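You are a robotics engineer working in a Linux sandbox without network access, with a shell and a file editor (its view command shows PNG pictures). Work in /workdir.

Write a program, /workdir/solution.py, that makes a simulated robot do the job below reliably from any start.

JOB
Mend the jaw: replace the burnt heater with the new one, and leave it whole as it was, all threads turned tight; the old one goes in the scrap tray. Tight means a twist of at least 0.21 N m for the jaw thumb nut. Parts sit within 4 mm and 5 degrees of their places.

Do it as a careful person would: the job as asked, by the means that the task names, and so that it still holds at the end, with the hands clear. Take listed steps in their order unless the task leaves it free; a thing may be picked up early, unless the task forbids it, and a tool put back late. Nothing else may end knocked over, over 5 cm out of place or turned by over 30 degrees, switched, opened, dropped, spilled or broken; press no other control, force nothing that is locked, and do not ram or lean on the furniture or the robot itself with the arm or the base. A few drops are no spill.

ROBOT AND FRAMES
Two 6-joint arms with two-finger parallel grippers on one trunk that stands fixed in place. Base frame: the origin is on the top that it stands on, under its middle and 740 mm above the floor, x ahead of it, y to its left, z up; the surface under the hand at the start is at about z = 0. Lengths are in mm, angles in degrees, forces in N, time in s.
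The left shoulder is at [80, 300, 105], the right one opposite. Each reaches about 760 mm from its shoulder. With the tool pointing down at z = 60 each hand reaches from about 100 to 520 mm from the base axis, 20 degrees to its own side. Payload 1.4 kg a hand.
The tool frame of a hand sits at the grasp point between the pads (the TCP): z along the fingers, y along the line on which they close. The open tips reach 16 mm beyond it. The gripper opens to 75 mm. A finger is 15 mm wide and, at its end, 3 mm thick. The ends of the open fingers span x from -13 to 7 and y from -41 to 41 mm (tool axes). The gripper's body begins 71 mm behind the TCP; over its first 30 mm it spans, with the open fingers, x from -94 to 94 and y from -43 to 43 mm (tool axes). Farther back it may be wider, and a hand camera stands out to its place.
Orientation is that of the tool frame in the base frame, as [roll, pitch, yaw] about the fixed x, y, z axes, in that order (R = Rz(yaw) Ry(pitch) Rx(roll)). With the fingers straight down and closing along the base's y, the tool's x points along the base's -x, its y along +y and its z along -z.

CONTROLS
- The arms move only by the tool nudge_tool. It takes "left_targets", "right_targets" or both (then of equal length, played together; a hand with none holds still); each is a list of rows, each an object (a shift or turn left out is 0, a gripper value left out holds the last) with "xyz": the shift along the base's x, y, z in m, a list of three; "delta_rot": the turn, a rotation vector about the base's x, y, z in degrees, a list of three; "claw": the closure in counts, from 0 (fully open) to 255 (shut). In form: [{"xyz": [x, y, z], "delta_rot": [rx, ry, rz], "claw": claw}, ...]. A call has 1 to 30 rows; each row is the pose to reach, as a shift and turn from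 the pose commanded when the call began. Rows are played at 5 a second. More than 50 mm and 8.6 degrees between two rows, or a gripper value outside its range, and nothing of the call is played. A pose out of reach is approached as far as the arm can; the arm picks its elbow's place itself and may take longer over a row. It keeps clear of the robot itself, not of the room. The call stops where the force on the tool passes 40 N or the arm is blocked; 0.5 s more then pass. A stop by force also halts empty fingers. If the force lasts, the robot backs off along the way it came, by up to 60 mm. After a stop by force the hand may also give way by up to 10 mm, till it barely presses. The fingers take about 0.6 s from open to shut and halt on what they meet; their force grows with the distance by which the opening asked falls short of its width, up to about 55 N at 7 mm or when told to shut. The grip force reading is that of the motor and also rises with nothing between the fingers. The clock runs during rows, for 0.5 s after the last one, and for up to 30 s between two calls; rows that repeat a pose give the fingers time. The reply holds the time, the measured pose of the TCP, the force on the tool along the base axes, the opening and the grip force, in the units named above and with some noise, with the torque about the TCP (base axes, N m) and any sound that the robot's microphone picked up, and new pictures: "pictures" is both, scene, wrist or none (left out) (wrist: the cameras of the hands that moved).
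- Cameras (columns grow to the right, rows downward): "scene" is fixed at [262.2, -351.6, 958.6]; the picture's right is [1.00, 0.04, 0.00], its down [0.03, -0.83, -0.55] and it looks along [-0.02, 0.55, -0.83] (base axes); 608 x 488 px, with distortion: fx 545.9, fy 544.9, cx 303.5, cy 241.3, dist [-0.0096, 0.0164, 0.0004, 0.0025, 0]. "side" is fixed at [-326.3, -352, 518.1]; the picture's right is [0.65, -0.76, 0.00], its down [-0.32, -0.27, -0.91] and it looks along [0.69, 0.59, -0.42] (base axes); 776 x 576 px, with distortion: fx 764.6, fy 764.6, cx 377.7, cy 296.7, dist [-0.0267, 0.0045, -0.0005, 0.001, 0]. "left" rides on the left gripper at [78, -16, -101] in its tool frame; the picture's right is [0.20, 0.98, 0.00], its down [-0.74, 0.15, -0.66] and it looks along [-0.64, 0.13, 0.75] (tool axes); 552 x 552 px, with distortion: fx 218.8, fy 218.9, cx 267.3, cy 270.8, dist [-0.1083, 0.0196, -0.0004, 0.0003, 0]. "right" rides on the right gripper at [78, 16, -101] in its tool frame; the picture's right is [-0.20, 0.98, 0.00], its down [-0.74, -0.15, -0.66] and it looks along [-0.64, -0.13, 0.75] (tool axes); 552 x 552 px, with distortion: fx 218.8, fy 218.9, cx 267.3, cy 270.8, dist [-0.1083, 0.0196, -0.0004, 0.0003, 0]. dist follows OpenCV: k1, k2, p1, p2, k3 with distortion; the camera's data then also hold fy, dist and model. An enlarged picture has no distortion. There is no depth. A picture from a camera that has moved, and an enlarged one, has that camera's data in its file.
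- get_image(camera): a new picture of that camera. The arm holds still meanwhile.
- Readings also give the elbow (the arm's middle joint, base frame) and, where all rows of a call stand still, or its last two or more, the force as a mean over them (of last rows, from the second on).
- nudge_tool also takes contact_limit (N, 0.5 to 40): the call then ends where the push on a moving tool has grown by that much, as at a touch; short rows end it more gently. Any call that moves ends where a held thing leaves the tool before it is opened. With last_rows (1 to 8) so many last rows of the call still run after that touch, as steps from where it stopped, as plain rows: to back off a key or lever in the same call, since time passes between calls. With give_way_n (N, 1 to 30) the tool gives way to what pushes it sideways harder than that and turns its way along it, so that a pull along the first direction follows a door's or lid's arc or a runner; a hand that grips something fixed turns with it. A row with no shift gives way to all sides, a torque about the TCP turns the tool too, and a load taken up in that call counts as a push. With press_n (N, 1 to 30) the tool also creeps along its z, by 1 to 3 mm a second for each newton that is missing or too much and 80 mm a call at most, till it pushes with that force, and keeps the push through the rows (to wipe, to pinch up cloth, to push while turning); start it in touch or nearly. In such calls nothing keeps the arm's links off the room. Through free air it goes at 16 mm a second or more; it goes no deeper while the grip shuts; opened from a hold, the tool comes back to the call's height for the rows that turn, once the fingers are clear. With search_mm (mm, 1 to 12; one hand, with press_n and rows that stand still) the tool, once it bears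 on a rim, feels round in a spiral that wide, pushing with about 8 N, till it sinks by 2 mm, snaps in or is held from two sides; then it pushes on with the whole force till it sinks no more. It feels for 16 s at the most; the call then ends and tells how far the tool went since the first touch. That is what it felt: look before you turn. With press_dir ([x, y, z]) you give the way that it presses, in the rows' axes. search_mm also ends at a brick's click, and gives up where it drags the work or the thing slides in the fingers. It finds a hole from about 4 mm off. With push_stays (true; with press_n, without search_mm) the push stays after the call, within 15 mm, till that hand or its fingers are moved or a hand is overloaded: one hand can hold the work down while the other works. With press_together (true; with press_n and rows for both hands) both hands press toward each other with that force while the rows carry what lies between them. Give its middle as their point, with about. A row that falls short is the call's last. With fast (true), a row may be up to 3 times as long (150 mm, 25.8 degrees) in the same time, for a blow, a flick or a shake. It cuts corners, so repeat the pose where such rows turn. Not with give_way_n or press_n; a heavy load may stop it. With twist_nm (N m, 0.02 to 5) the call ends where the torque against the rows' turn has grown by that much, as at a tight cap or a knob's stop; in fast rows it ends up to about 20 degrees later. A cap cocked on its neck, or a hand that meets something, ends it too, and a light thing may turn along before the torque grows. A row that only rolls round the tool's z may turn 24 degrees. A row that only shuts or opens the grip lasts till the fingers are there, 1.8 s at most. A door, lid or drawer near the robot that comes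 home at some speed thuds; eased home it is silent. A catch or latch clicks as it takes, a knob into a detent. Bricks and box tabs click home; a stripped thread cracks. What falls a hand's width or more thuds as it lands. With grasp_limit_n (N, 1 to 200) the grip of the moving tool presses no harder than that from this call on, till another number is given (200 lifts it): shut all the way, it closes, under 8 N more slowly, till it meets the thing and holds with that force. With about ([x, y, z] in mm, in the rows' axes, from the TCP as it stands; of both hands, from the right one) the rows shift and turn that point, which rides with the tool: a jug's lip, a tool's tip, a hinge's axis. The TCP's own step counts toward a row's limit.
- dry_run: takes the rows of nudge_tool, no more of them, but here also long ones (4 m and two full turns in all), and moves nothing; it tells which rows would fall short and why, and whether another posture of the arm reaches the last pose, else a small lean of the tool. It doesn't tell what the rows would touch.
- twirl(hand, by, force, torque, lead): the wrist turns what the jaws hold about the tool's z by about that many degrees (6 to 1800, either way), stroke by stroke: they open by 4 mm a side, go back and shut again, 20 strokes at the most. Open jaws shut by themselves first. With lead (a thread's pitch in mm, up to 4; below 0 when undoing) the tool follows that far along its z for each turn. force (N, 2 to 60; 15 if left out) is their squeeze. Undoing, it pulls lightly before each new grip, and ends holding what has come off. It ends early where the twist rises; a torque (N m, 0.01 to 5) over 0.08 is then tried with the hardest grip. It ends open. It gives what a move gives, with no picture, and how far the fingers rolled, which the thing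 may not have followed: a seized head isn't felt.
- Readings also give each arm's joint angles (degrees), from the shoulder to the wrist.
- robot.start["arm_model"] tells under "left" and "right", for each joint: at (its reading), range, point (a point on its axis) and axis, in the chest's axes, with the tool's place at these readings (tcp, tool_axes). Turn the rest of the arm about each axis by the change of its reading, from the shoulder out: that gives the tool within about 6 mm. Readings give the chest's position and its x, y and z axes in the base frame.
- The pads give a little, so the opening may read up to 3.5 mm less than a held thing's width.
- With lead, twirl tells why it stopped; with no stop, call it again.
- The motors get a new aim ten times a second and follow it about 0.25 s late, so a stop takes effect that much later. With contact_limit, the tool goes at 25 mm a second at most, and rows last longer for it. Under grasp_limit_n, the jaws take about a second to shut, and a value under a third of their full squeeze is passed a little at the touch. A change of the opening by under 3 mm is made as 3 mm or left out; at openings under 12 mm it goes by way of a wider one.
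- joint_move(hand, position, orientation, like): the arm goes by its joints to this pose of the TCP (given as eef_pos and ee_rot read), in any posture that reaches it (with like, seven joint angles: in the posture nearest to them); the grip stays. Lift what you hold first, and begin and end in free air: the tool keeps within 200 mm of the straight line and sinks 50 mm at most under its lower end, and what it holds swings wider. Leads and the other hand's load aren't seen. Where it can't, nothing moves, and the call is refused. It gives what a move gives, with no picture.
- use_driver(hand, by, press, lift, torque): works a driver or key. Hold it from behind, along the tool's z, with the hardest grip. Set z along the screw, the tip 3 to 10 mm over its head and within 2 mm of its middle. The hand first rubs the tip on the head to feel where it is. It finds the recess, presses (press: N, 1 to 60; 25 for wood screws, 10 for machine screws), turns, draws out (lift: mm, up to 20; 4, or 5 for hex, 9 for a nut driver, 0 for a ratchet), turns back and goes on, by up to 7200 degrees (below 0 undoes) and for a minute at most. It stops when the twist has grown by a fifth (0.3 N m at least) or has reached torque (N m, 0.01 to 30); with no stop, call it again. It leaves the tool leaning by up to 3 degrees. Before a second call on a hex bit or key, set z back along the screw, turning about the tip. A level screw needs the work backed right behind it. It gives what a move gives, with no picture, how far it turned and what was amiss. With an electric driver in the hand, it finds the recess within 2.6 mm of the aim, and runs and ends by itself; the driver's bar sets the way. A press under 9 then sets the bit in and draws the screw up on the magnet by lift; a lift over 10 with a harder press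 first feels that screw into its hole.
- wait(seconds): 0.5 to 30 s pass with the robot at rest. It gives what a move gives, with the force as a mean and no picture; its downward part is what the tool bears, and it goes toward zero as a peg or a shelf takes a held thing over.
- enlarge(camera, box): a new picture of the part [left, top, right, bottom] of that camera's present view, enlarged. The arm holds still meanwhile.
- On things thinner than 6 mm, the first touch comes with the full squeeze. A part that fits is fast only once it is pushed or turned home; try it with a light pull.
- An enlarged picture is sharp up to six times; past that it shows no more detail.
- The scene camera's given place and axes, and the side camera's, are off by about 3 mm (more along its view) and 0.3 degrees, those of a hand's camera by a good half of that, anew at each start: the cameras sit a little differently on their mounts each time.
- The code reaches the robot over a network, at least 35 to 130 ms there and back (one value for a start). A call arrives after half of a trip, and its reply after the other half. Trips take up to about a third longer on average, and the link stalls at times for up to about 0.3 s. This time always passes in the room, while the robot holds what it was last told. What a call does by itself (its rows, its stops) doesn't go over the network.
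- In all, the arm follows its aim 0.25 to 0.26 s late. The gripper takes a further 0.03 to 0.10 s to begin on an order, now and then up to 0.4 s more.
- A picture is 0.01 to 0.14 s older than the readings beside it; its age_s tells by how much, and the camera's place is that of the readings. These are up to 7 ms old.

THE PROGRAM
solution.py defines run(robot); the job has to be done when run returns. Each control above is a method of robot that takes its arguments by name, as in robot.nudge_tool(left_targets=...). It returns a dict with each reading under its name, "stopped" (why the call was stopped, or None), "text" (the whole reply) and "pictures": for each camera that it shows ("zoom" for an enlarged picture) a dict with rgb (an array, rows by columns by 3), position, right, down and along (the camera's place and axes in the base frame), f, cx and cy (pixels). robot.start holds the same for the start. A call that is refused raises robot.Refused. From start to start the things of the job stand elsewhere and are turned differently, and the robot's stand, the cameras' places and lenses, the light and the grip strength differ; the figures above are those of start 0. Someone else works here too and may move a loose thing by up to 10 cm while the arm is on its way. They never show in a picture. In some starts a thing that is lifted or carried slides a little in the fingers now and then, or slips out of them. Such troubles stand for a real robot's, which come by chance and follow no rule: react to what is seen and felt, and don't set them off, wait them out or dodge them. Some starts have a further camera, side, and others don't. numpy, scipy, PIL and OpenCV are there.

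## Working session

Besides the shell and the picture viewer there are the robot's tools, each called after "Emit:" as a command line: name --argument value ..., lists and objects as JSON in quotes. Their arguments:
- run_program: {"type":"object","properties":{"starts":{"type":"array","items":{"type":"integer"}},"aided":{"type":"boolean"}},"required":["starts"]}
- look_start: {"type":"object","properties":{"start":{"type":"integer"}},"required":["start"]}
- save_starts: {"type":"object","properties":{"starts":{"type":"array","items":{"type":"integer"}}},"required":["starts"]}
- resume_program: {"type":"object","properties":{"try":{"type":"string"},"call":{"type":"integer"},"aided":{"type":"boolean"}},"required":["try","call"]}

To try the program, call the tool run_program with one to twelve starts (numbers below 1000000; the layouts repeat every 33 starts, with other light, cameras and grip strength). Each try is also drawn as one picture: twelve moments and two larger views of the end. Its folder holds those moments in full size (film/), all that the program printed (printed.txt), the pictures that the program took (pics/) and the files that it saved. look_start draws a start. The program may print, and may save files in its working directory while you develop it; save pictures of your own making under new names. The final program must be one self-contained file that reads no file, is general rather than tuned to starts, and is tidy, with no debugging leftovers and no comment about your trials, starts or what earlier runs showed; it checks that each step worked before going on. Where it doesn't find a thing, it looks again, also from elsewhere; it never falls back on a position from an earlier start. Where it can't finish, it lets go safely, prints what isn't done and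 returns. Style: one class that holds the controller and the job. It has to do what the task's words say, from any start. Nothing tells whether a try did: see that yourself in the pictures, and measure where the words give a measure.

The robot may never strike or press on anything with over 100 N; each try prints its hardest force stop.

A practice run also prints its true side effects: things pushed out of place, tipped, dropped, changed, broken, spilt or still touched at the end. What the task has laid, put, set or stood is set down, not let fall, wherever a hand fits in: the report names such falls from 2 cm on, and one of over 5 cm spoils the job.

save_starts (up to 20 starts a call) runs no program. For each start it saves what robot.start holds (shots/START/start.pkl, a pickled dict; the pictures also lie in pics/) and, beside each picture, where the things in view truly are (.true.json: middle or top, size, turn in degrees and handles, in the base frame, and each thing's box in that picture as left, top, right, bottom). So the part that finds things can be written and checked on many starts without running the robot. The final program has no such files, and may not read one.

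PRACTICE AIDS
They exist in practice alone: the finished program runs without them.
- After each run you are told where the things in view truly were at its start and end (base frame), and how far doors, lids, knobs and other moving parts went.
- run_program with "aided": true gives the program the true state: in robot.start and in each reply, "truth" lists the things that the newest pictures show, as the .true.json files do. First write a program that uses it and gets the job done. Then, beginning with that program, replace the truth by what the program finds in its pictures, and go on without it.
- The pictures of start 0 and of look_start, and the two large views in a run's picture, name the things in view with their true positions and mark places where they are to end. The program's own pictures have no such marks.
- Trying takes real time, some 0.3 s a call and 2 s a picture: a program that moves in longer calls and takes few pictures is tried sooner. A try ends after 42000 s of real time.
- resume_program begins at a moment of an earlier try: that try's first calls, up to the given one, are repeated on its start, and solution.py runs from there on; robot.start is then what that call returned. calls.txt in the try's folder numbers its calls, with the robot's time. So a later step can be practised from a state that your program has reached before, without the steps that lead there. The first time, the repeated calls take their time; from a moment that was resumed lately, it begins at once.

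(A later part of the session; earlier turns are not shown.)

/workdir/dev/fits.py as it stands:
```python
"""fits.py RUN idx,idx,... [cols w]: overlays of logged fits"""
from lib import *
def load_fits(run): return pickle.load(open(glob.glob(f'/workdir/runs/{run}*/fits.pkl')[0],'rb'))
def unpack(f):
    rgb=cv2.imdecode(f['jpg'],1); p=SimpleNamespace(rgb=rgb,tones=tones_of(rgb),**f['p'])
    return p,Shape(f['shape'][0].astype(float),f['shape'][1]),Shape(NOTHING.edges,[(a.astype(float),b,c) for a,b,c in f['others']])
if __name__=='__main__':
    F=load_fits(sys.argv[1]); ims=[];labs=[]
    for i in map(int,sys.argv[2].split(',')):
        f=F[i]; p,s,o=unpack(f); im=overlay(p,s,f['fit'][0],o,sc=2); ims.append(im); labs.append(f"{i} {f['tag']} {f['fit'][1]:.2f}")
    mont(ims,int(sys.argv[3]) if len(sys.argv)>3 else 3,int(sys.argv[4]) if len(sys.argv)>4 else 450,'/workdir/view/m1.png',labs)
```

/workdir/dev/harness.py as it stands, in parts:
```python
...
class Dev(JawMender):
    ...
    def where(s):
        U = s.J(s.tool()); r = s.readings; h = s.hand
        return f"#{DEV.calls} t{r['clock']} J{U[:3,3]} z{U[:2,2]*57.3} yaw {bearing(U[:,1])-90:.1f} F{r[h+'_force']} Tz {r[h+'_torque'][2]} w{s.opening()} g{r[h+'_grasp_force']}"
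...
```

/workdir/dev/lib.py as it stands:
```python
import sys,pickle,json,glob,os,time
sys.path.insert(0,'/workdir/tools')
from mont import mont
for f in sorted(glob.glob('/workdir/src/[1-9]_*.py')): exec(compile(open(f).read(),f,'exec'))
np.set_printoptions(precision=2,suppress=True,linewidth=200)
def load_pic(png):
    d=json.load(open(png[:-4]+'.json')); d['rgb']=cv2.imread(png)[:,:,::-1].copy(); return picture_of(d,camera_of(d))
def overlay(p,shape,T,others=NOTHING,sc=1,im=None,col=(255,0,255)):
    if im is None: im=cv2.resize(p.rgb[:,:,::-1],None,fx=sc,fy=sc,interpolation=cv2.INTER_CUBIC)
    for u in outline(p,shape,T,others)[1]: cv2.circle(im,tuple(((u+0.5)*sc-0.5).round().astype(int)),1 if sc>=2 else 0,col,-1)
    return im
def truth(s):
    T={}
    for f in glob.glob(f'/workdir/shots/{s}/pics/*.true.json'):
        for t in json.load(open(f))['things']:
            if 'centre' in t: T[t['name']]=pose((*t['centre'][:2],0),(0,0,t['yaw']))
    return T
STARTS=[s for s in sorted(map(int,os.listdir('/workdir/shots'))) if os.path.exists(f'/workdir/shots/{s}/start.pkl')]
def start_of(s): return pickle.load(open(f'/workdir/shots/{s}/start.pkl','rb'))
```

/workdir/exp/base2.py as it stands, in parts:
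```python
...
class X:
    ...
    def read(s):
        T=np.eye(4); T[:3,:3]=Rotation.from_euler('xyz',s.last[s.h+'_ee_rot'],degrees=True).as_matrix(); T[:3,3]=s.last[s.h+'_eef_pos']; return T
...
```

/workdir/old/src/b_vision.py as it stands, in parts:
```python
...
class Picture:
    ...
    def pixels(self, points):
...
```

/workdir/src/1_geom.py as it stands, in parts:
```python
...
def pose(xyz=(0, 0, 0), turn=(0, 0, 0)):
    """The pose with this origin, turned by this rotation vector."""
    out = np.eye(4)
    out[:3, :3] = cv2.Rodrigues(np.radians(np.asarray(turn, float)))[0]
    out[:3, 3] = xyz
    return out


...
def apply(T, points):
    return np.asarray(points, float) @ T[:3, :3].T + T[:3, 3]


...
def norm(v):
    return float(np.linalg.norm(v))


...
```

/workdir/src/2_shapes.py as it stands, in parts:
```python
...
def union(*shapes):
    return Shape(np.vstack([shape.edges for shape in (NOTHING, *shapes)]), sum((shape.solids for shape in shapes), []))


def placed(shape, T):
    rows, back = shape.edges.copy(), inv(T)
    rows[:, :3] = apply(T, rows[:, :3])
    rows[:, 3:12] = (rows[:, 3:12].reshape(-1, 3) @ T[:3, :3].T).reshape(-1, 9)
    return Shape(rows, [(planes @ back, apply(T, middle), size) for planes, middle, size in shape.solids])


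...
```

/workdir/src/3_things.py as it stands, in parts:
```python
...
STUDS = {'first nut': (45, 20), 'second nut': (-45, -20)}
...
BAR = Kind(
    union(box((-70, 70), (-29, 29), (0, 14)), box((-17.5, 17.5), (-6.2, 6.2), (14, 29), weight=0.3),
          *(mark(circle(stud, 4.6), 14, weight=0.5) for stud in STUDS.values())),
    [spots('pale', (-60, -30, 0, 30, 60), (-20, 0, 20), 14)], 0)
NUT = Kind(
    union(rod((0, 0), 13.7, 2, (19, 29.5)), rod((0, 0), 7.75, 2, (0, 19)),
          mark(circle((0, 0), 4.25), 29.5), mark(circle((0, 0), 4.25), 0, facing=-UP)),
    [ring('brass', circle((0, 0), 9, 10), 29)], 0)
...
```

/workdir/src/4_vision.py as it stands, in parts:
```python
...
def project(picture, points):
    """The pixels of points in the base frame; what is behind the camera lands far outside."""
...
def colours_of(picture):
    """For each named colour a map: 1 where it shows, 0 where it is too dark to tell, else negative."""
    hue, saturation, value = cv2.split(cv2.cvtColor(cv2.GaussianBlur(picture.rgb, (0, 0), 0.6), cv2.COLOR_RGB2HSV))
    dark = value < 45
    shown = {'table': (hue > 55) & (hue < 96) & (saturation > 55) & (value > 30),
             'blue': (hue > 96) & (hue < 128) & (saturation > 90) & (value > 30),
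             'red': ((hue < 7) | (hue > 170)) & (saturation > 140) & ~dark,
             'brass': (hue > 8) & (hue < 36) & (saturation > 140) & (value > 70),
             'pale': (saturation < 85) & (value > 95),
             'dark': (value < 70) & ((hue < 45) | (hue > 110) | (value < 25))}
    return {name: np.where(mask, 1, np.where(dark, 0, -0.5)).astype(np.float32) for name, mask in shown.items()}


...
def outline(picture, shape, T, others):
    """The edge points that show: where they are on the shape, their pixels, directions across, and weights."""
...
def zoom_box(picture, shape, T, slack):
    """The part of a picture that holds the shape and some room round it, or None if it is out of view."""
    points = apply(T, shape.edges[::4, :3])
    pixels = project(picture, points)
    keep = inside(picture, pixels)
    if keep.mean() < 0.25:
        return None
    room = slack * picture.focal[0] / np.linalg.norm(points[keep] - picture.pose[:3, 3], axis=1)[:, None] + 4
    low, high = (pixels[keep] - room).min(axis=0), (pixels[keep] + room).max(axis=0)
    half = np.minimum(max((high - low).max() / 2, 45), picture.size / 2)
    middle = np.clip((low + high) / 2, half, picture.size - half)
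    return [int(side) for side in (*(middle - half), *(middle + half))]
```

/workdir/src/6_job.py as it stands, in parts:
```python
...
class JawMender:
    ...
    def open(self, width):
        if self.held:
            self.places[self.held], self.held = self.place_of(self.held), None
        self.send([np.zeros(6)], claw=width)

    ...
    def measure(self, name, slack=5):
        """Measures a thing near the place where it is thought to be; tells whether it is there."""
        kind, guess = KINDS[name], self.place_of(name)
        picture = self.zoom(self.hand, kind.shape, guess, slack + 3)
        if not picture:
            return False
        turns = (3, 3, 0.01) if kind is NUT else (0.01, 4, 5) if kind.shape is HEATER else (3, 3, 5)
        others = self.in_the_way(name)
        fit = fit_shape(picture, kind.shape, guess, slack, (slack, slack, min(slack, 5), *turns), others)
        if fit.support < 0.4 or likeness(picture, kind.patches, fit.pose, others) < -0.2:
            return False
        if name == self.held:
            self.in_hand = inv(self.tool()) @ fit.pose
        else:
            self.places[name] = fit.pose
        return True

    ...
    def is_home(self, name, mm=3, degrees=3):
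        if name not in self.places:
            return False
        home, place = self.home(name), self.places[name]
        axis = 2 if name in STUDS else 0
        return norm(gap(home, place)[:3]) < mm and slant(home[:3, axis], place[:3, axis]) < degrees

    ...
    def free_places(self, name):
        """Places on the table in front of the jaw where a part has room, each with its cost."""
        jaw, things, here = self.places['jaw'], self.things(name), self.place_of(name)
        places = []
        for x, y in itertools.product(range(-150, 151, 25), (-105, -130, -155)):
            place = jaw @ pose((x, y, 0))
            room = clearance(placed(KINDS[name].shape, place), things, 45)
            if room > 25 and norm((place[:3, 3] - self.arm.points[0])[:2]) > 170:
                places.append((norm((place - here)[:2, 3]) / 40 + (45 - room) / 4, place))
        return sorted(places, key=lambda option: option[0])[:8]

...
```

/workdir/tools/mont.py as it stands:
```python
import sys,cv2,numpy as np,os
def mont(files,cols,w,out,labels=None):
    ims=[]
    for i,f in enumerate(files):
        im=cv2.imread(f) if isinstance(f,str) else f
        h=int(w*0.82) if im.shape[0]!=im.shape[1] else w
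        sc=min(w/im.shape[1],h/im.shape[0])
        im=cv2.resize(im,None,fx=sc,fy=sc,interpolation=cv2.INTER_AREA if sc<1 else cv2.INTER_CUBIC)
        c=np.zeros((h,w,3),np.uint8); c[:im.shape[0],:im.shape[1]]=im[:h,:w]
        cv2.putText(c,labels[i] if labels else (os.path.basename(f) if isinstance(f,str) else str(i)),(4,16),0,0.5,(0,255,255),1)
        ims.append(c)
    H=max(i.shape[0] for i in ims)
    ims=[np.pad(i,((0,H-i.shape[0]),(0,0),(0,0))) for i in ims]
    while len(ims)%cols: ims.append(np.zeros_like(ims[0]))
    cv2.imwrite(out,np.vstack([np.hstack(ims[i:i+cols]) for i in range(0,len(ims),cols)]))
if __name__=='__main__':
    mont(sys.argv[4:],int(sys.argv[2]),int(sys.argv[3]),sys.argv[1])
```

```bash
cd /workdir && cut -c1-250 runs/010_start1/trace.txt | head -90; cd dev && python3 fits.py 010 0,2,3,4,6,-4,-3,-2,-1
```

```text
== 0 survey
 > find jaw
 > spot scene
 < spot [fit 1 sup 0.67 len 924 d [-1.28 -2.03 -1.93  0.23 -0.31 -2.85]] like 0.63 [ 354.87 -134.04   -2.06    0.33   -0.23  -44.85]
 > calibrate_eye
 < calibrate_eye [fit 2 sup 0.93 len 193 d [-4.43  2.55  3.93  0.08  0.12 -0.02]] [-4.42 -2.54  3.94  0.08 -0.12 -0.02]
 > travel
    9 rows [-55.11 153.33   8.3   -0.2    0.37  28.95]   -> #4 t3.3 J[ -0.68 -13.88 137.1 ] z[-0.22 -0.04] yaw 73.2 F[1.7, 1.0, 1.3] Tz -0.02 w75.1 g0.0
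    1 rows [-0.31 -1.27  1.9  -0.13 -0.18  0.25]   -> #5 t4.1 J[ -0.05 -15.65 138.7 ] z[-0.07  0.12] yaw 73.5 F[1.7, 1.0, 0.9] Tz -0.01 w75.1 g0.1
  fix True [fit 3 sup 0.78 len 1055 d [10.93 -0.18  2.29 -0.44 -3.73 -0.74]] change [-1.87 -1.11 -1.24  0.44  3.72  0.74]
 > find rest
 > spot scene
 < spot [fit 7 sup 0.08 len 254 d [ 2.67 -2.75 -0.02 -0.01  0.01  0.44]] [-4.42 -2.54  3.94  0.08 -0.12 -0.02]
 > spot side
 < spot [fit 9 sup 0.39 len 638 d [ 2.47 -0.93 -0.31 -0.36  0.55  2.97]] like 0.87 [ 505.88 -314.1     2.7    -0.02    0.15  -45.2 ]
 > find tray
 > spot scene
 < spot [fit 11 sup 0.52 len 246 d [ 0.51 -1.96 -1.85  0.13  0.2   0.18]] like 0.67 [156.51  50.04  -1.85   0.3   -0.06 138.18]
== 1 take_nut_off first nut
 > unscrew first nut
 > straddle first nut -105.0
    1 rows [0. 0. 0. 0. 0. 0.] claw 42  -> #14 t7.2 J[ -0.17 -17.18 138.14] z[-2.98 -2.11] yaw 74.1 F[-1.0, 0.0, -0.8] Tz 0.03 w42.2 g0.2
 > travel
    20 rows [  59.36   -7.42  -12.55    2.6    -3.13 -110.89]   -> #15 t11.8 J[ 43.94  18.18 125.81] z[-0.45 -0.38] yaw -36.1 F[0.9, 0.4, 0.0] Tz 0.01 w42.2 g0.0
    1 rows [ 2.06  0.56 -1.64 -0.01 -0.6  -0.55]   -> #16 t12.5 J[ 45.07  20.42 123.9 ] z[-0.06  0.05] yaw -36.9 F[-1.3, 0.4, -1.4] Tz 0.03 w42.2 g0.1
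  fix True [fit 12 sup 0.72 len 941 d [-0.25  1.53 -0.33 -0.25  0.03  0.18]] change [ 0.11 -2.16  0.29  0.22 -0.03 -0.17]
    2 rows [ -0.32   2.   -12.18  -0.3    0.02   0.4 ]   -> #18 t14.0 J[ 46.22  20.77 111.21] z[0.1  0.12] yaw -36.6 F[2.5, -0.3, -0.7] Tz 0.03 w42.2 g0.1
    1 rows [-1.42  0.3   0.72 -0.01  0.16 -0.  ]   -> #19 t14.8 J[ 45.44  20.3  111.96] z[-0.02 -0.03] yaw -36.6 F[0.7, -0.5, -0.7] Tz 0.01 w42.2 g0.0
    2 rows [ -0.32   0.16 -19.96   0.01  -0.04   0.  ]   -> #20 t15.7 J[45.68 19.2  92.88] z[-0.02 -0.03] yaw -36.7 F[-0.1, -0.3, -0.3] Tz 0.02 w42.2 g0.2
  fix True [fit 13 sup 0.66 len 928 d [-0.41 -0.43  0.2  -0.06 -0.02 -0.03]] change [ 0.43  0.37 -0.21  0.05  0.01  0.03]
  measure first nut True [fit 14 sup 0.41 len 202 d [ 0.05  1.01  0.93  0.48 -0.17 -0.  ]] like 1.00 J [44.32 20.76 64.93  0.46  0.22 -0.  ] 
    1 rows [0. 0. 0. 0. 0. 0.] claw 0 {'grasp_limit_n': 35} -> #23 t17.5 J[46.3  20.32 92.01] z[0.01 0.07] yaw -36.8 F[-1.1, -0.7, 0.2] Tz -0.03 w27.0 g34.2
    10 rows [ -0.42   0.36   4.01 -12.85   4.93 209.55]   -> #24 t20.1 J[45.25 20.5  93.76] z[ 0.69 -0.48] yaw -186.8 F[1.9, 1.7, 2.8] Tz -0.04 w27.0 g34.4
 > straddle first nut -105.0
    1 rows [0. 0. 0. 0. 0. 0.] claw 42  -> #25 t21.1 J[44.65 19.2  93.13] z[ 0.63 -0.87] yaw -186.7 F[1.2, 0.2, 0.1] Tz -0.04 w42.2 g0.0
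  fix True [fit 15 sup 0.71 len 657 d [ 1.09  1.07  0.62 -0.14 -0.28 -0.16]] change [-0.59 -1.17 -0.82  0.14  0.26  0.14]
    10 rows [   0.     -1.23   -3.41   12.16   -4.95 -209.65]   -> #27 t23.9 J[44.85 17.87 91.45] z[-0.38 -0.54] yaw -36.4 F[0.8, 0.4, -0.2] Tz 0.04 w42.2 g0.1
    1 rows [ 1.58  1.44  3.42  0.15 -0.66 -0.26]   -> #28 t24.7 J[44.98 20.19 93.97] z[-0.02  0.05] yaw -36.5 F[0.1, -0.3, -0.6] Tz 0.01 w42.2 g0.1
  fix True [fit 16 sup 0.70 len 919 d [ 0.18 -0.62 -0.49  0.05  0.08  0.06]] change [-0.32  0.63  0.57 -0.05 -0.08 -0.06]
  measure first nut True [fit 17 sup 0.43 len 204 d [-2.31  2.01 -1.23  1.81  0.11  0.  ]] like 1.00 J [  44.43   20.71   65.47   -0.18    0.75 -149.99] 
    1 rows [ 0.21 -0.8  -1.1  -0.01  0.1  -0.01]   -> #31 t25.9 J[45.01 20.55 93.94] z[0.07 0.07] yaw -36.7 F[0.3, 0.3, -0.1] Tz -0.01 w42.2 g0.1
    1 rows [0. 0. 0. 0. 0. 0.] claw 0 {'grasp_limit_n': 35} -> #32 t27.2 J[45.16 20.86 95.33] z[-0.01  0.13] yaw -36.7 F[-1.2, -0.7, 1.0] Tz 0.01 w27.0 g34.1
    10 rows [ -0.2    1.28   4.17 -13.17   4.52 209.54]   -> #33 t29.8 J[45.54 20.   96.42] z[ 0.76 -0.93] yaw -187.2 F[1.0, 0.7, 3.9] Tz 0.0 w27.0 g34.4
 > straddle first nut -105.0
    1 rows [0. 0. 0. 0. 0. 0.] claw 42  -> #34 t30.8 J[45.67 19.41 95.94] z[ 0.74 -1.03] yaw -187.2 F[0.4, 0.4, 0.5] Tz -0.04 w42.2 g0.0
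  fix True [fit 18 sup 0.73 len 673 d [-0.11  1.23  0.03 -0.07 -0.03  0.07]] change [ 0.14 -1.35 -0.09  0.05  0.03 -0.06]
    10 rows [   0.1    -1.83   -3.43   12.73   -5.93 -208.87]   -> #36 t33.6 J[46.04 19.19 95.02] z[ 0.34 -0.78] yaw -36.0 F[1.2, 0.2, -0.6] Tz 0.03 w42.2 g0.0
    1 rows [-0.18  1.31 -0.41  0.83 -0.31 -0.64]   -> #37 t34.4 J[45.21 20.04 95.16] z[ 0.12 -0.14] yaw -36.7 F[0.7, 0.5, 0.6] Tz 0.03 w42.2 g0.0
  fix True [fit 19 sup 0.70 len 922 d [ 0.28 -1.5   0.28  0.05  0.04 -0.21]] change [-0.26  1.68 -0.23 -0.02 -0.03  0.19]
  measure first nut True [fit 20 sup 0.42 len 207 d [-0.93  0.71 -1.46  1.73 -0.73  0.02]] like 1.00 J [45.3  19.91 65.1   0.33 -0.75 59.52] 
    1 rows [ 0.1  -1.62 -1.86  0.2   0.03 -0.14]   -> #40 t35.6 J[44.29 20.01 93.28] z[-0.06 -0.08] yaw -36.7 F[-0.6, 0.6, -1.1] Tz 0.03 w42.2 g0.1
    1 rows [0. 0. 0. 0. 0. 0.] claw 0 {'grasp_limit_n': 35} -> #41 t37.0 J[45.07 20.92 92.7 ] z[0.04 0.35] yaw -36.8 F[0.1, 0.3, -1.0] Tz 0.01 w27.0 g33.8
    10 rows [ -0.26   2.01   4.09 -13.83   4.1  209.5 ]   -> #42 t39.5 J[45.12 19.53 94.07] z[ 0.93 -0.46] yaw -187.5 F[0.7, 1.8, 0.7] Tz -0.03 w27.0 g34.4
 > straddle first nut -105.0
    1 rows [0. 0. 0. 0. 0. 0.] claw 42  -> #43 t40.5 J[44.7  19.68 94.06] z[ 0.92 -0.56] yaw -187.5 F[-0.3, 0.2, -0.5] Tz -0.01 w42.2 g0.1
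    10 rows [   0.21   -2.11   -3.54   14.36   -5.21 -208.61]   -> #44 t43.2 J[44.78 19.78 93.87] z[ 0.3 -0.2] yaw -35.8 F[0.8, -0.1, 1.3] Tz 0.01 w42.2 g0.1
  fix True [fit 21 sup 0.70 len 919 d [-0.06  0.18 -0.29  0.05  0.08 -0.07]] change [-0.02 -0.11  0.33 -0.03 -0.06  0.05]
  measure first nut True [fit 22 sup 0.43 len 207 d [-0.07 -0.23 -0.25  1.19  0.4  -0.01]] like 1.00 J [ 44.92  20.01  66.21  -0.62   0.06 -91.15] 
    1 rows [ 0.31  0.09  0.01  0.43  0.12 -0.88]   -> #47 t44.5 J[44.85 20.13 94.31] z[ 0.08 -0.11] yaw -36.4 F[2.0, 0.8, 0.3] Tz 0.01 w42.2 g0.1
    1 rows [0. 0. 0. 0. 0. 0.] claw 0 {'grasp_limit_n': 35} -> #48 t45.8 J[45.   20.54 93.44] z[0.07 0.  ] yaw -36.8 F[0.1, 0.7, 0.6] Tz -0.05 w27.0 g35.0
    10 rows [ -0.31   2.1    4.1  -12.83   5.   209.55]   -> #49 t48.4 J[44.91 19.77 94.56] z[ 0.83 -1.47] yaw -187.8 F[-2.9, -2.2, 0.9] Tz -0.04 w27.4 g35.6
 > straddle first nut -105.0
    1 rows [0. 0. 0. 0. 0. 0.] claw 42  -> #50 t49.3 J[44.76 20.64 94.61] z[ 0.73 -1.31] yaw -187.1 F[0.4, 0.4, -0.5] Tz 0.03 w42.2 g0.0
    10 rows [   0.29   -2.22   -3.26   11.87   -6.6  -209.12]   -> #51 t51.9 J[44.96 20.47 94.79] z[ 0.2  -1.09] yaw -36.1 F[0.9, -0.6, 0.1] Tz 0.0 w42.2 g0.0
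  fix True [fit 23 sup 0.68 len 925 d [-0.26  0.43 -0.11 -0.08 -0.05  0.15]] change [ 0.29 -0.68  0.03  0.07  0.05 -0.15]
  measure first nut True [fit 24 sup 0.42 len 204 d [ 0.28  0.39 -0.59  1.28 -0.61  0.02]] like 1.00 J [ 45.06  20.06  66.73  -0.39  -0.83 117.95] 
    1 rows [-0.58  0.29  0.02  0.86 -0.68 -0.31]   -> #54 t53.1 J[45.62 19.95 95.16] z[-0.15 -0.13] yaw -36.8 F[1.4, 1.4, 0.5] Tz 0.0 w42.2 g0.0
    1 rows [0. 0. 0. 0. 0. 0.] claw 0 {'grasp_limit_n': 35} -> #55 t54.4 J[45.2  21.08 94.91] z[-0.12  0.22] yaw -36.9 F[0.5, -0.1, 1.2] Tz 0.03 w27.4 g35.5
    10 rows [ -0.31   2.13   4.14 -13.1    4.2  209.55]   -> #56 t57.0 J[46.36 19.42 96.12] z[ 0.51 -0.88] yaw -187.6 F[0.3, -0.6, 2.5] Tz -0.04 w27.4 g35.3
 > straddle first nut -105.0
    1 rows [0. 0. 0. 0. 0. 0.] claw 42  -> #57 t58.0 J[45.89 19.48 96.01] z[ 0.61 -0.9 ] yaw -187.5 F[-0.1, -0.3, 0.0] Tz 0.01 w42.2 g0.3
    10 rows [   0.27   -2.18   -3.36   12.76   -5.48 -208.67]   -> #58 t60.5 J[45.34 19.8  94.81] z[-0.07 -0.79] yaw -36.0 F[1.6, 1.1, 0.1] Tz 0.0 w42.2 g0.1
    1 rows [-0.1   0.38  1.22  0.55 -0.62 -0.61]   -> #59 t61.3 J[44.55 19.17 96.12] z[0.03 0.13] yaw -36.4 F[1.8, 0.1, 0.6] Tz -0.01 w42.2 g0.0
  fix True [fit 25 sup 0.70 len 918 d [ 0.18 -0.33  0.33  0.04  0.   -0.08]] change [-0.15  0.44 -0.3  -0.03 -0.    0.08]
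  measure first nut False [fit 26 sup 0.40 len 201 d [-0.75  0.97 -0.06  0.48 -1.12  0.01]] J [ 46.14  20.01  67.93  -1.4   -0.37 -32.74] 
Traceback (most recent call last):
  File "solution.py", line 1108, in run
    script(job, checkpoint)
    ~~~~~~^^^^^^^^^^^^^^^^^
  File "solution.py", line 1117, in script
    log('==', k, name, *args); getattr(job, name)(*args); checkpoint(k + 1); print('done', name, *args, DEV.calls)
                               ~~~~~~~~~~~~~~~~~~^^^^^^^
  File "solution.py", line 1007, in take_nut_off
    self.unscrew(name)
    ~~~~~~~~~~~~^^^^^^
  File "solution.py", line 1091, in method
    out = getattr(JawMender, name)(s, *a, **k)
  File "solution.py", line 975, in unscrew
    self.straddle(name, -STROKE / 2)
    ~~~~~~~~~~~~~^^^^^^^^^^^^^^^^^^^
```

View /workdir/view/m1.png

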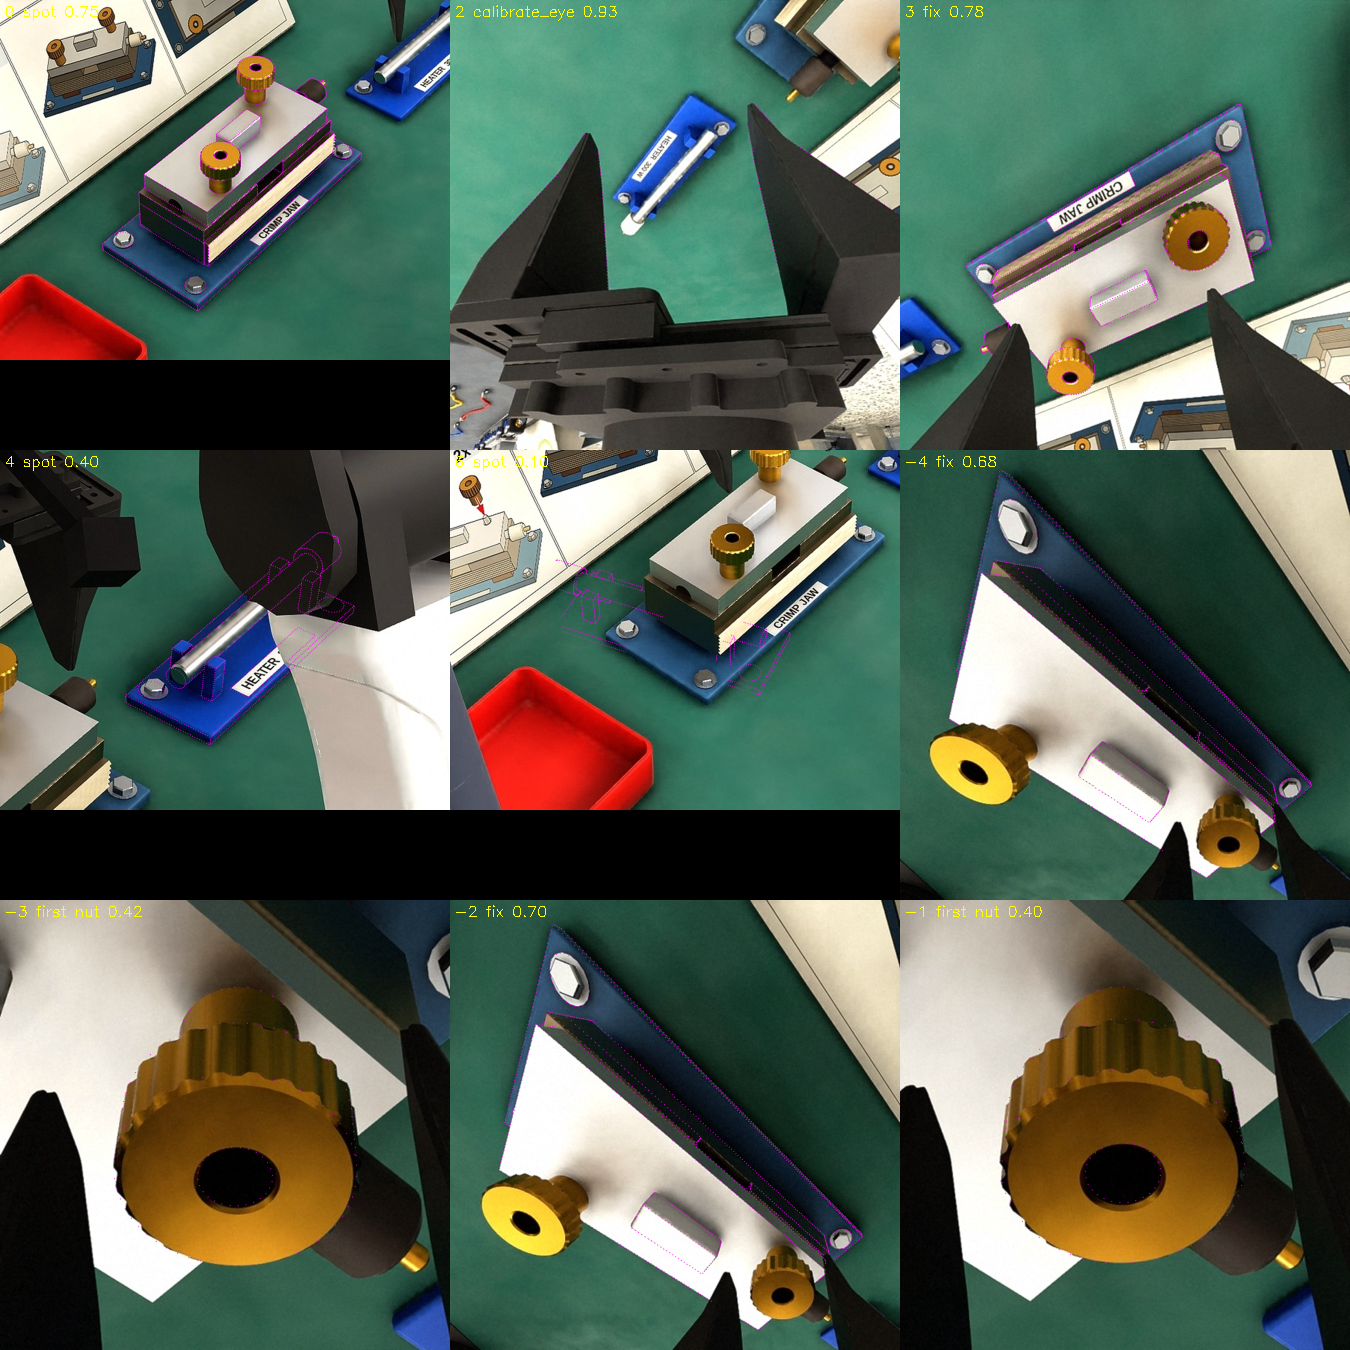

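```bash
cd /workdir && python3 - <<'E'
p='src/4_vision.py'; s=open(p).read()
a=s.index('    room = slack * picture.focal[0]'); b=s.index('    middle = np.clip((low + high)')
s=s[:a]+'''    per_mm = picture.focal[0] / np.linalg.norm(points[keep] - picture.pose[:3, 3], axis=1)[:, None]
    low, high = (pixels[keep] - slack * per_mm - 4).min(axis=0), (pixels[keep] + slack * per_mm + 4).max(axis=0)
    half = np.minimum(max((high - low).max() / 2, 60 * per_mm.mean(), 45), picture.size / 2)
'''+s[b:]
open(p,'w').write(s)
p='src/6_job.py'; s=open(p).read()
s=s.replace("if fit.support < 0.4 or likeness","if fit.support < 0.33 or likeness")
open(p,'w').write(s)
p='dev/fits.py'; s=open(p).read()
s=s.replace("im=overlay(p,s,f['fit'][0],o,sc=2);","im=overlay(p,s,f['fit'][0],o,sc=2); px=outline(p,s,f['fit'][0],o)[1]; lo,hi=(np.maximum(px.min(0)-60,0).astype(int)*2,(px.max(0)+60).astype(int)*2) if len(px) else ((0,0),(9999,9999)); im=im[lo[1]:hi[1],lo[0]:hi[0]];")
open(p,'w').write(s)
p='dev/lib.py'; s=open(p).read()
s=s.replace("1 if sc>=2 else 0,col","2 if sc==2 else 1 if sc>2 else 0,col")
open(p,'w').write(s)
E
./mk all
```

```text
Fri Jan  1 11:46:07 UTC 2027
```

Emit:
run_program --starts '[1]' --aided true

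```text
start 1: the program ran to its end; ended at 254 s after 219 calls; force stops 0; side effects: none; picture: runs/011_start1/film.png
truly, at the start (base frame, mm): new heater middle [520.0, -323.0, 26.0], turned 45.0 degrees; clamp bar middle [357.0, -138.0, 65.0], turned -45.0 degrees; jaw thumb nut middle [311.0, -120.0, 79.0], turned -45.0 degrees; jaw thumb nut middle [403.0, -156.0, 79.0], turned -45.0 degrees; burnt heater middle [375.0, -156.0, 50.0], turned 56.0 degrees; scrap tray top [159.0, 46.0, 4.0], turned -43.0 degrees; leaflet middle [494.0, 4.0, 133.0], turned -46.0 degrees; scrap tray middle [159.0, 46.0, 18.0], turned -43.0 degrees
truly, at the end (base frame, mm): new heater middle [520.0, -323.0, 26.0], turned 45.0 degrees; clamp bar middle [357.0, -138.0, 65.0], turned -45.0 degrees; jaw thumb nut middle [230.0, -159.0, 15.0], turned -7.0 degrees; jaw thumb nut middle [355.0, -281.0, 15.0], turned -29.0 degrees; burnt heater middle [375.0, -156.0, 50.0], turned 56.0 degrees; scrap tray top [159.0, 46.0, 4.0], turned -43.0 degrees; scrap tray middle [159.0, 46.0, 18.0], turned -43.0 degrees; leaflet middle [494.0, 4.0, 133.0], turned -46.0 degrees
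done survey 13
done take_nut_off first nut 118
done take_nut_off second nut 219
Traceback (most recent call last):
  File "solution.py", line 1108, in run
    script(job, checkpoint)
    ~~~~~~^^^^^^^^^^^^^^^^^
  File "solution.py", line 1117, in script
    log('==', k, name, *args); getattr(job, name)(*args); checkpoint(k + 1); print('done', name, *args, DEV.calls)
                               ~~~~~~~~~~~~~~~~~~^^^^^^^
  File "solution.py", line 1011, in take_bar_off
    self.pick('bar', self.free_places('bar'))
    ~~~~~~~~~^^^^^^^^^^^^^^^^^^^^^^^^^^^^^^^^
  File "solution.py", line 1091, in method
    out = getattr(JawMender, name)(s, *a, **k)
  File "solution.py", line 879, in pick
    grasp = self.choose_grasp(name, goals)
  File "solution.py", line 1091, in method
    out = getattr(JawMender, name)(s, *a, **k)
  File "solution.py", line 855, in choose_grasp
    cost += min(self.awkwardness(goal @ grasp, body, things) + extra for extra, goal in goals)
            ~~~^^^^^^^^^^^^^^^^^^^^^^^^^^^^^^^^^^^^^^^^^^^^^^^^^^^^^^^^^^^^^^^^^^^^^^^^^^^^^^^
ValueError: min() iterable argument is empty

calls 219 pics 69 clock 253.7 real 359
```

```bash
cd /workdir; grep -n "measure" runs/011_start1/trace.txt | cut -c1-200 | head -40; grep -n "> put" -B8 -A22 runs/011_start1/trace.txt | cut -c1-240 | head -34
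```

```text
32:  measure first nut True [fit 14 sup 0.64 len 185 d [-0.09 -0.08 -0.14 -0.14 -0.03  0.  ]] like 1.00 J [44.99 19.88 63.86 -0.08 -0.12  0.  ] 
42:  measure first nut True [fit 17 sup 0.65 len 182 d [-3.07  0.36 -0.6   0.47  1.4  -0.  ]] like 1.00 J [  45.13   20.01   64.65    0.08   -0.13 -150.65] 
52:  measure first nut True [fit 20 sup 0.66 len 182 d [-0.85 -1.44 -0.85  0.47  0.49 -0.  ]] like 1.00 J [45.07 19.94 65.29 -0.09 -0.14 58.7 ] 
62:  measure first nut True [fit 22 sup 0.66 len 185 d [-1.88  1.6  -0.83 -0.23  0.68 -0.  ]] like 1.00 J [ 45.02  20.02  66.04  -0.05  -0.17 -91.76] 
71:  measure first nut True [fit 24 sup 0.64 len 182 d [-1.    1.16 -0.74  0.41  0.28 -0.  ]] like 1.00 J [ 44.96  19.86  66.85  -0.31   0.08 117.76] 
79:  measure first nut True [fit 26 sup 0.62 len 183 d [-0.97  0.37 -0.72  0.63  0.12  0.  ]] like 1.00 J [ 45.15  19.87  67.49   0.03  -0.41 -33.12] 
87:  measure first nut True [fit 28 sup 0.64 len 186 d [-0.86  1.12 -0.7   0.52 -0.49 -0.  ]] like 1.00 J [ 44.84  19.96  68.2    0.2    0.43 175.99] 
96:  measure first nut True [fit 30 sup 0.60 len 182 d [-0.69 -0.83 -0.53  0.39 -0.02  0.  ]] like 1.00 J [44.98 19.85 68.92  0.15 -0.22 25.12] 
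104:  measure first nut True [fit 32 sup 0.64 len 183 d [-0.59  0.39 -0.18  0.84  0.29 -0.  ]] like 1.00 J [  44.8    19.91   69.71   -0.1    -0.02 -125.56] 
112:  measure first nut True [fit 34 sup 0.63 len 184 d [-1.87  0.83 -0.66  0.26  1.14 -0.  ]] like 1.00 J [44.81 20.   70.35  0.    0.18 83.89] 
118:  measure first nut True [fit 35 sup 0.64 len 169 d [-0.78  1.6  -0.33  0.95 -0.26 -0.  ]] like 0.00 J [ 44.48  20.67  70.99  -0.13   0.1  -66.71] in hand [-1.82 -1.27 27.31]
125:  measure first nut True [fit 37 sup 0.63 len 186 d [-0.15 -0.95  0.02 -0.15 -0.09  0.  ]] like 1.00 J [ 45.09  19.74  71.01  -0.03  -0.17 -66.7 ] 
129:  measure first nut True [fit 38 sup 0.62 len 166 d [-1.35  1.65 -0.6   0.49  0.88 -0.02]] like -0.05 J [ 44.39  21.67  78.92  -0.27   1.81 142.97] in hand [-2.63 -0.97 28.05]
137:  measure first nut True [fit 39 sup 0.62 len 178 d [-0.87  0.43  0.1  -0.26 -0.07  0.  ]] like 0.00 J [  98.67 -105.44   20.4    -0.2    -0.18   19.28] in hand [-1.79 -0.48 27.96]
143:  measure first nut True [fit 40 sup 0.61 len 179 d [-0.23  0.21  0.82  0.01 -0.26  0.  ]] like 0.10 J [  99.82 -104.88   -0.15    0.02   -0.47   19.08] 
157:  measure second nut True [fit 43 sup 0.66 len 163 d [ 0.23  0.02 -0.47 -0.12 -0.25  0.  ]] like 1.00 J [-44.85 -19.82  63.53   0.09  -0.26   0.  ] 
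166:  measure second nut True [fit 46 sup 0.66 len 183 d [-0.89  0.71 -0.48  1.12 -0.68  0.01]] like 1.00 J [ -44.75  -20.11   64.14    0.66   -0.41 -150.88] 
176:  measure second nut True [fit 48 sup 0.67 len 183 d [ 0.44 -0.3  -0.3   0.43 -0.19  0.  ]] like 1.00 J [-44.66 -20.14  64.81  -0.42  -0.4   58.26] 
184:  measure second nut True [fit 50 sup 0.68 len 185 d [-0.3  -0.89 -0.36 -0.08 -0.15  0.  ]] like 1.00 J [-44.94 -19.98  65.73   0.32  -0.54 -92.67] 
191:  measure second nut True [fit 52 sup 0.64 len 185 d [-0.1   0.06 -0.86  0.47 -0.22  0.  ]] like 1.00 J [-44.75 -20.19  66.32  -0.72  -0.1  116.04] 
199:  measure second nut True [fit 54 sup 0.68 len 183 d [-0.01  0.2  -0.3   0.19 -0.25  0.  ]] like 1.00 J [-44.44 -20.05  66.97  -0.09  -0.52 -35.01] 
207:  measure second nut True [fit 56 sup 0.67 len 183 d [-0.82  0.92 -0.47  0.65 -0.26  0.  ]] like 1.00 J [-44.87 -20.13  67.87  -0.72   0.3  174.5 ] 
215:  measure second nut True [fit 58 sup 0.68 len 185 d [-1.11  0.35 -0.46  0.1  -0.53  0.  ]] like 1.00 J [-44.91 -19.99  68.56  -0.19  -0.28  23.62] 
223:  measure second nut True [fit 60 sup 0.67 len 182 d [-0.9   1.33 -0.61  1.47 -0.54  0.01]] like 1.00 J [ -44.99  -20.04   69.28    0.26   -0.2  -127.17] 
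233:  measure second nut True [fit 62 sup 0.68 len 183 d [ 0.34 -0.09 -0.38  1.21 -0.69  0.01]] like 1.00 J [-44.88 -20.    70.02  -0.29  -0.24  81.72] 
237:  measure second nut True [fit 63 sup 0.63 len 163 d [-0.4   1.36 -1.12  0.72 -0.17 -0.  ]] like -0.10 J [-45.37 -19.54  70.59  -0.38  -0.04 -68.88] in hand [-1.31 -1.42 29.75]
244:  measure second nut True [fit 65 sup 0.66 len 182 d [-0.03 -0.97  0.52 -0.02 -0.43  0.  ]] like 1.00 J [-45.1  -19.96  70.89   0.06  -0.14 -68.67] 
249:  measure second nut True [fit 66 sup 0.60 len 165 d [ 0.06  0.71 -0.6  -0.35 -0.15 -0.  ]] like 0.00 J [-45.05 -18.43  78.75  -1.42  -0.37 140.87] in hand [-0.47 -1.11 28.64]
257:  measure second nut False [fit 67 sup 0.61 len 168 d [-1.04  0.37  0.33 -0.15 -0.24  0.  ]] like -0.20 J [ -75.   -104.68   19.26   -0.07    0.15   40.73] in hand [-0.47 -1.11 28.64]
258:  measure second nut False [fit 68 sup 0.62 len 168 d [-1.06  0.36  0.37 -0.1  -0.24  0.  ]] like -0.20 J [ -75.   -104.68   19.26   -0.07    0.15   40.73] in hand [-0.47 -1.11 28.64]
264:  measure second nut True [fit 69 sup 0.62 len 181 d [-0.91  0.77  0.3   0.15 -0.43  0.  ]] like 0.40 J [ -75.68 -106.23   -0.31    0.21   -0.28   40.83] 
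124-  fix True [fit 36 sup 0.71 len 936 d [-0.29  0.42 -0.01  0.08  0.05  0.02]] change [ 0.18 -0.29  0.08 -0.08 -0.06 -0.02]
125-  measure first nut True [fit 37 sup 0.63 len 186 d [-0.15 -0.95  0.02 -0.15 -0.09  0.  ]] like 1.00 J [ 45.09  19.74  71.01  -0.03  -0.17 -66.7 ] 
126-    1 rows [0. 0. 0. 0. 0. 0.] claw 0 {'grasp_limit_n': 35} -> #107 t115.2 J[45.25 20.89 98.49] z[ 0.13 -0.09] yaw -37.0 F[0.3, 0.2, 0.2] Tz 0.08 w27.4 g35.3
127-    10 rows [ -0.88   2.77   4.02 -12.87   5.36 209.54]   -> #108 t117.7 J[47.24 20.57 99.37] z[ 0.7  -1.31] yaw -187.4 F[0.7, -0.2, 1.5] Tz 0.01 w27.4 g35.6
128-    6 rows [-0.15 -0.1   9.04  0.    0.   -0.  ]  {'contact_limit': 9} -> #109 t119.5 J[ 46.52  20.92 107.02] z[ 0.73 -1.11] yaw -187.3 F[0.1, -0.2, -1.0] Tz -0.05 w27.4 g35.0
129-  measure first nut True [fit 38 sup 0.62 len 166 d [-1.35  1.65 -0.6   0.49  0.88 -0.02]] like -0.05 J [ 44.39  21.67  78.92  -0.27   1.81 142.97] in hand [-2.63 -0.97 28.05]
130-    2 rows [-0.2  -0.13 12.02  0.    0.   -0.  ]   -> #111 t120.6 J[ 46.72  21.74 119.89] z[ 0.75 -1.02] yaw -187.3 F[-1.3, -0.9, -1.7] Tz 0.02 w27.4 g35.6
131- > choose_goal
132: > put 8 3 8
133- > travel
134-    22 rows [ -51.8  -132.17  -76.6     5.62   -3.62 -123.56]   -> #112 t125.7 J[  96.61 -106.28   49.77] z[-0.41 -0.9 ] yaw 49.4 F[0.4, -0.8, -0.4] Tz -0.01 w27.4 g35.4
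135-    1 rows [ 1.07 -0.5  -1.68 -0.08 -0.04 -0.45]   -> #113 t126.4 J[  97.3  -106.     48.39] z[-0.34 -0.98] yaw 49.0 F[-0.5, -0.5, -1.0] Tz -0.01 w27.4 g35.4
136- > hold_over 20 3
137-  measure first nut True [fit 39 sup 0.62 len 178 d [-0.87  0.43  0.1  -0.26 -0.07  0.  ]] like 0.00 J [  98.67 -105.44   20.4    -0.2    -0.18   19.28] in hand [-1.79 -0.48 27.96]
138- > lower 8
139-    15 rows [  1.65  -0.77 -28.61   0.26   0.05  -0.04]  {'contact_limit': 6} -> #115 t130.0 J[  98.73 -105.46   27.01] z[-0.27 -0.91] yaw 48.8 F[-0.5, 0.4, -0.6] Tz 0.03 w27.4 g35.4 stopped in row 14 (right hand): the force on the tool
140- < short -0.98
141-    1 rows [0. 0. 0. 0. 0. 0.] claw 42  -> #116 t130.9 J[  98.71 -105.44   27.19] z[-0.34 -0.84] yaw 48.7 F[0.1, -0.2, -0.3] Tz 0.01 w42.2 g0.0
142-    5 rows [-0.45 -0.03 30.19  0.   -0.01  0.  ]   -> #117 t132.5 J[  99.63 -105.19   55.02] z[-0.35 -0.86] yaw 48.6 F[0.3, -0.3, -0.8] Tz -0.01 w42.2 g0.1
143-  measure first nut True [fit 40 sup 0.61 len 179 d [-0.23  0.21  0.82  0.01 -0.26  0.  ]] like 0.10 J [  99.82 -104.88   -0.15    0.02   -0.47   19.08] 
144-== 2 take_nut_off second nut
145- > unscrew second nut
146- > straddle second nut -105.0
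147-    1 rows [0. 0. 0. 0. 0. 0.] claw 42  -> #119 t133.4 J[  99.7  -105.12   55.12] z[-0.35 -0.86] yaw 48.6 F[1.4, -0.4, 0.2] Tz -0.03 w42.2 g0.0
148- > travel
149-    18 rows [-43.54 167.3   69.69   5.21  -3.14 -72.16]   -> #120 t137.6 J[-46.32 -21.2  124.69] z[-0.22  0.14] yaw -23.3 F[0.3, 0.1, -0.3] Tz 0.04 w42.2 g0.0
150-  fix True [fit 41 sup 0.75 len 713 d [ 0.1   1.24  0.87  0.35 -0.04  0.1 ]] change [ 0.02 -0.47 -0.95 -0.3   0.05 -0.08]
151-    1 rows [  1.97   0.47 -11.71   0.06  -0.1   -0.38]   -> #122 t138.7 J[-44.65 -20.29 113.68] z[0.05 0.06] yaw -23.9 F[0.5, 0.3, 0.3] Tz 0.02 w42.2 g0.1
152-    1 rows [-0.04  0.47 -1.72 -0.01  0.08  0.11]   -> #123 t139.4 J[-44.85 -19.85 111.08] z[0.15 0.01] yaw -23.9 F[1.3, 0.1, -0.1] Tz 0.01 w42.2 g0.0
153-    1 rows [-0.24 -0.03  0.88  0.08  0.12  0.11]   -> #124 t140.2 J[-44.5  -19.19 111.38] z[0.15 0.02] yaw -23.9 F[-0.5, -0.1, -0.9] Tz 0.03 w42.2 g0.2
154-    2 rows [ -0.6   -0.04 -19.47   0.08   0.12   0.11]   -> #125 t141.1 J[-45.99 -20.84  92.85] z[ 0.11 -0.07] yaw -23.8 F[0.3, 0.0, 1.2] Tz -0.03 w42.2 g0.1
--
244-  measure second nut True [fit 65 sup 0.66 len 182 d [-0.03 -0.97  0.52 -0.02 -0.43  0.  ]] like 1.00 J [-45.1  -19.96  70.89   0.06  -0.14 -68.67] 
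245-    1 rows [-0.37  0.58  0.64 -0.11  0.23  0.05]   -> #206 t235.6 J[-44.95 -20.1   98.69] z[0.15 0.09] yaw -24.0 F[0.4, 1.1, -0.3] Tz -0.01 w42.2 g0.0
```

```bash
cd /workdir/dev && python3 fits.py 011 35,38,39,40,66,67,69,14 4 330 && python3 - <<'E'
from fits import *
F=load_fits('011')
for i in (35,38,39,40,66,67,69,14):
    p,s,o=unpack(F[i]); px=project(p,apply(F[i]['fit'][0],NUT.patches[0][1])).astype(int)
    print(i,cv2.cvtColor(cv2.GaussianBlur(p.rgb,(0,0),1),cv2.COLOR_RGB2HSV)[px[::2,1],px[::2,0]].tolist(),p.rgb[px[0,1],px[0,0]])
E
```

```text
35 [[11, 227, 36], [9, 230, 30], [12, 246, 29], [11, 247, 32], [12, 243, 41]] [38 19  6]
38 [[11, 241, 36], [13, 238, 45], [12, 255, 35], [11, 247, 31], [13, 247, 32]] [34 15  0]
39 [[8, 239, 16], [10, 246, 28], [11, 237, 29], [9, 235, 25], [8, 239, 16]] [16  5  1]
40 [[17, 242, 101], [16, 244, 72], [13, 245, 50], [14, 242, 59], [16, 236, 79]] [102  61   6]
66 [[10, 245, 26], [16, 248, 69], [12, 240, 33], [12, 240, 34], [8, 215, 19]] [26  7  0]
67 [[13, 247, 60], [15, 244, 71], [13, 250, 50], [14, 246, 59], [11, 244, 47]] [60 27  1]
69 [[15, 245, 75], [15, 248, 76], [15, 243, 65], [16, 241, 75], [15, 244, 67]] [75 39  3]
14 [[18, 228, 188], [18, 238, 122], [18, 245, 103], [17, 236, 124], [18, 225, 206]] [186 123  19]
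```

View /workdir/view/m1.png

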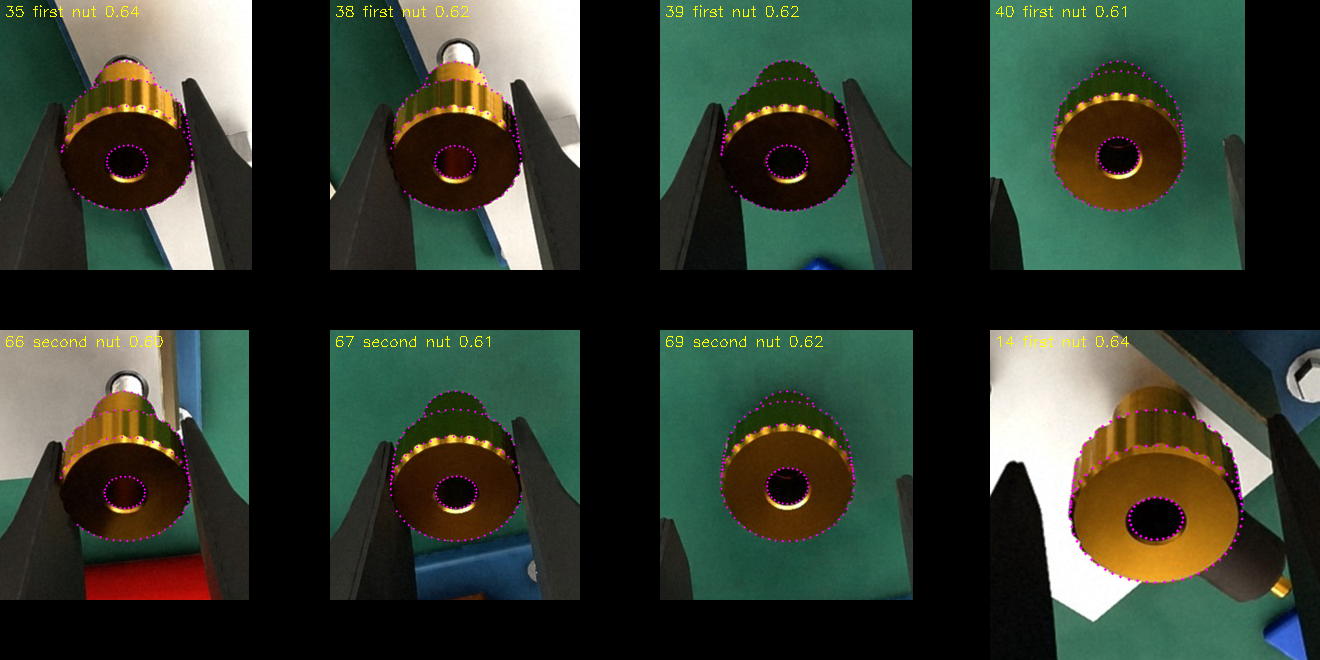

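```bash
cd /workdir && python3 - <<'E'
p='src/4_vision.py'; s=open(p).read()
s=s.replace("""'brass': (hue > 8) & (hue < 36) & (saturation > 140) & (value > 70),""","""'brass': (hue > 7) & (hue < 56) & (saturation > np.where(hue < 33, 145, 190)) & (value > 22),""")
open(p,'w').write(s)
p='src/6_job.py'; s=open(p).read()
s=s.replace("""        places = []
        for x, y in itertools.product(range(-150, 151, 25), (-105, -130, -155)):
""","""        if name in STUDS and self.is_home('bar'):
            things = union(things, placed(BAR.shape, jaw @ pose((0, -110, 0))))
        places = []
        for x, y in itertools.product(range(-200, 201, 25), (-110, -130, -155, -180)):
""")
open(p,'w').write(s)
E
./mk all 011 3
```

```text
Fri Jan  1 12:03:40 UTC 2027
resume runs/011_start1 call 219
```

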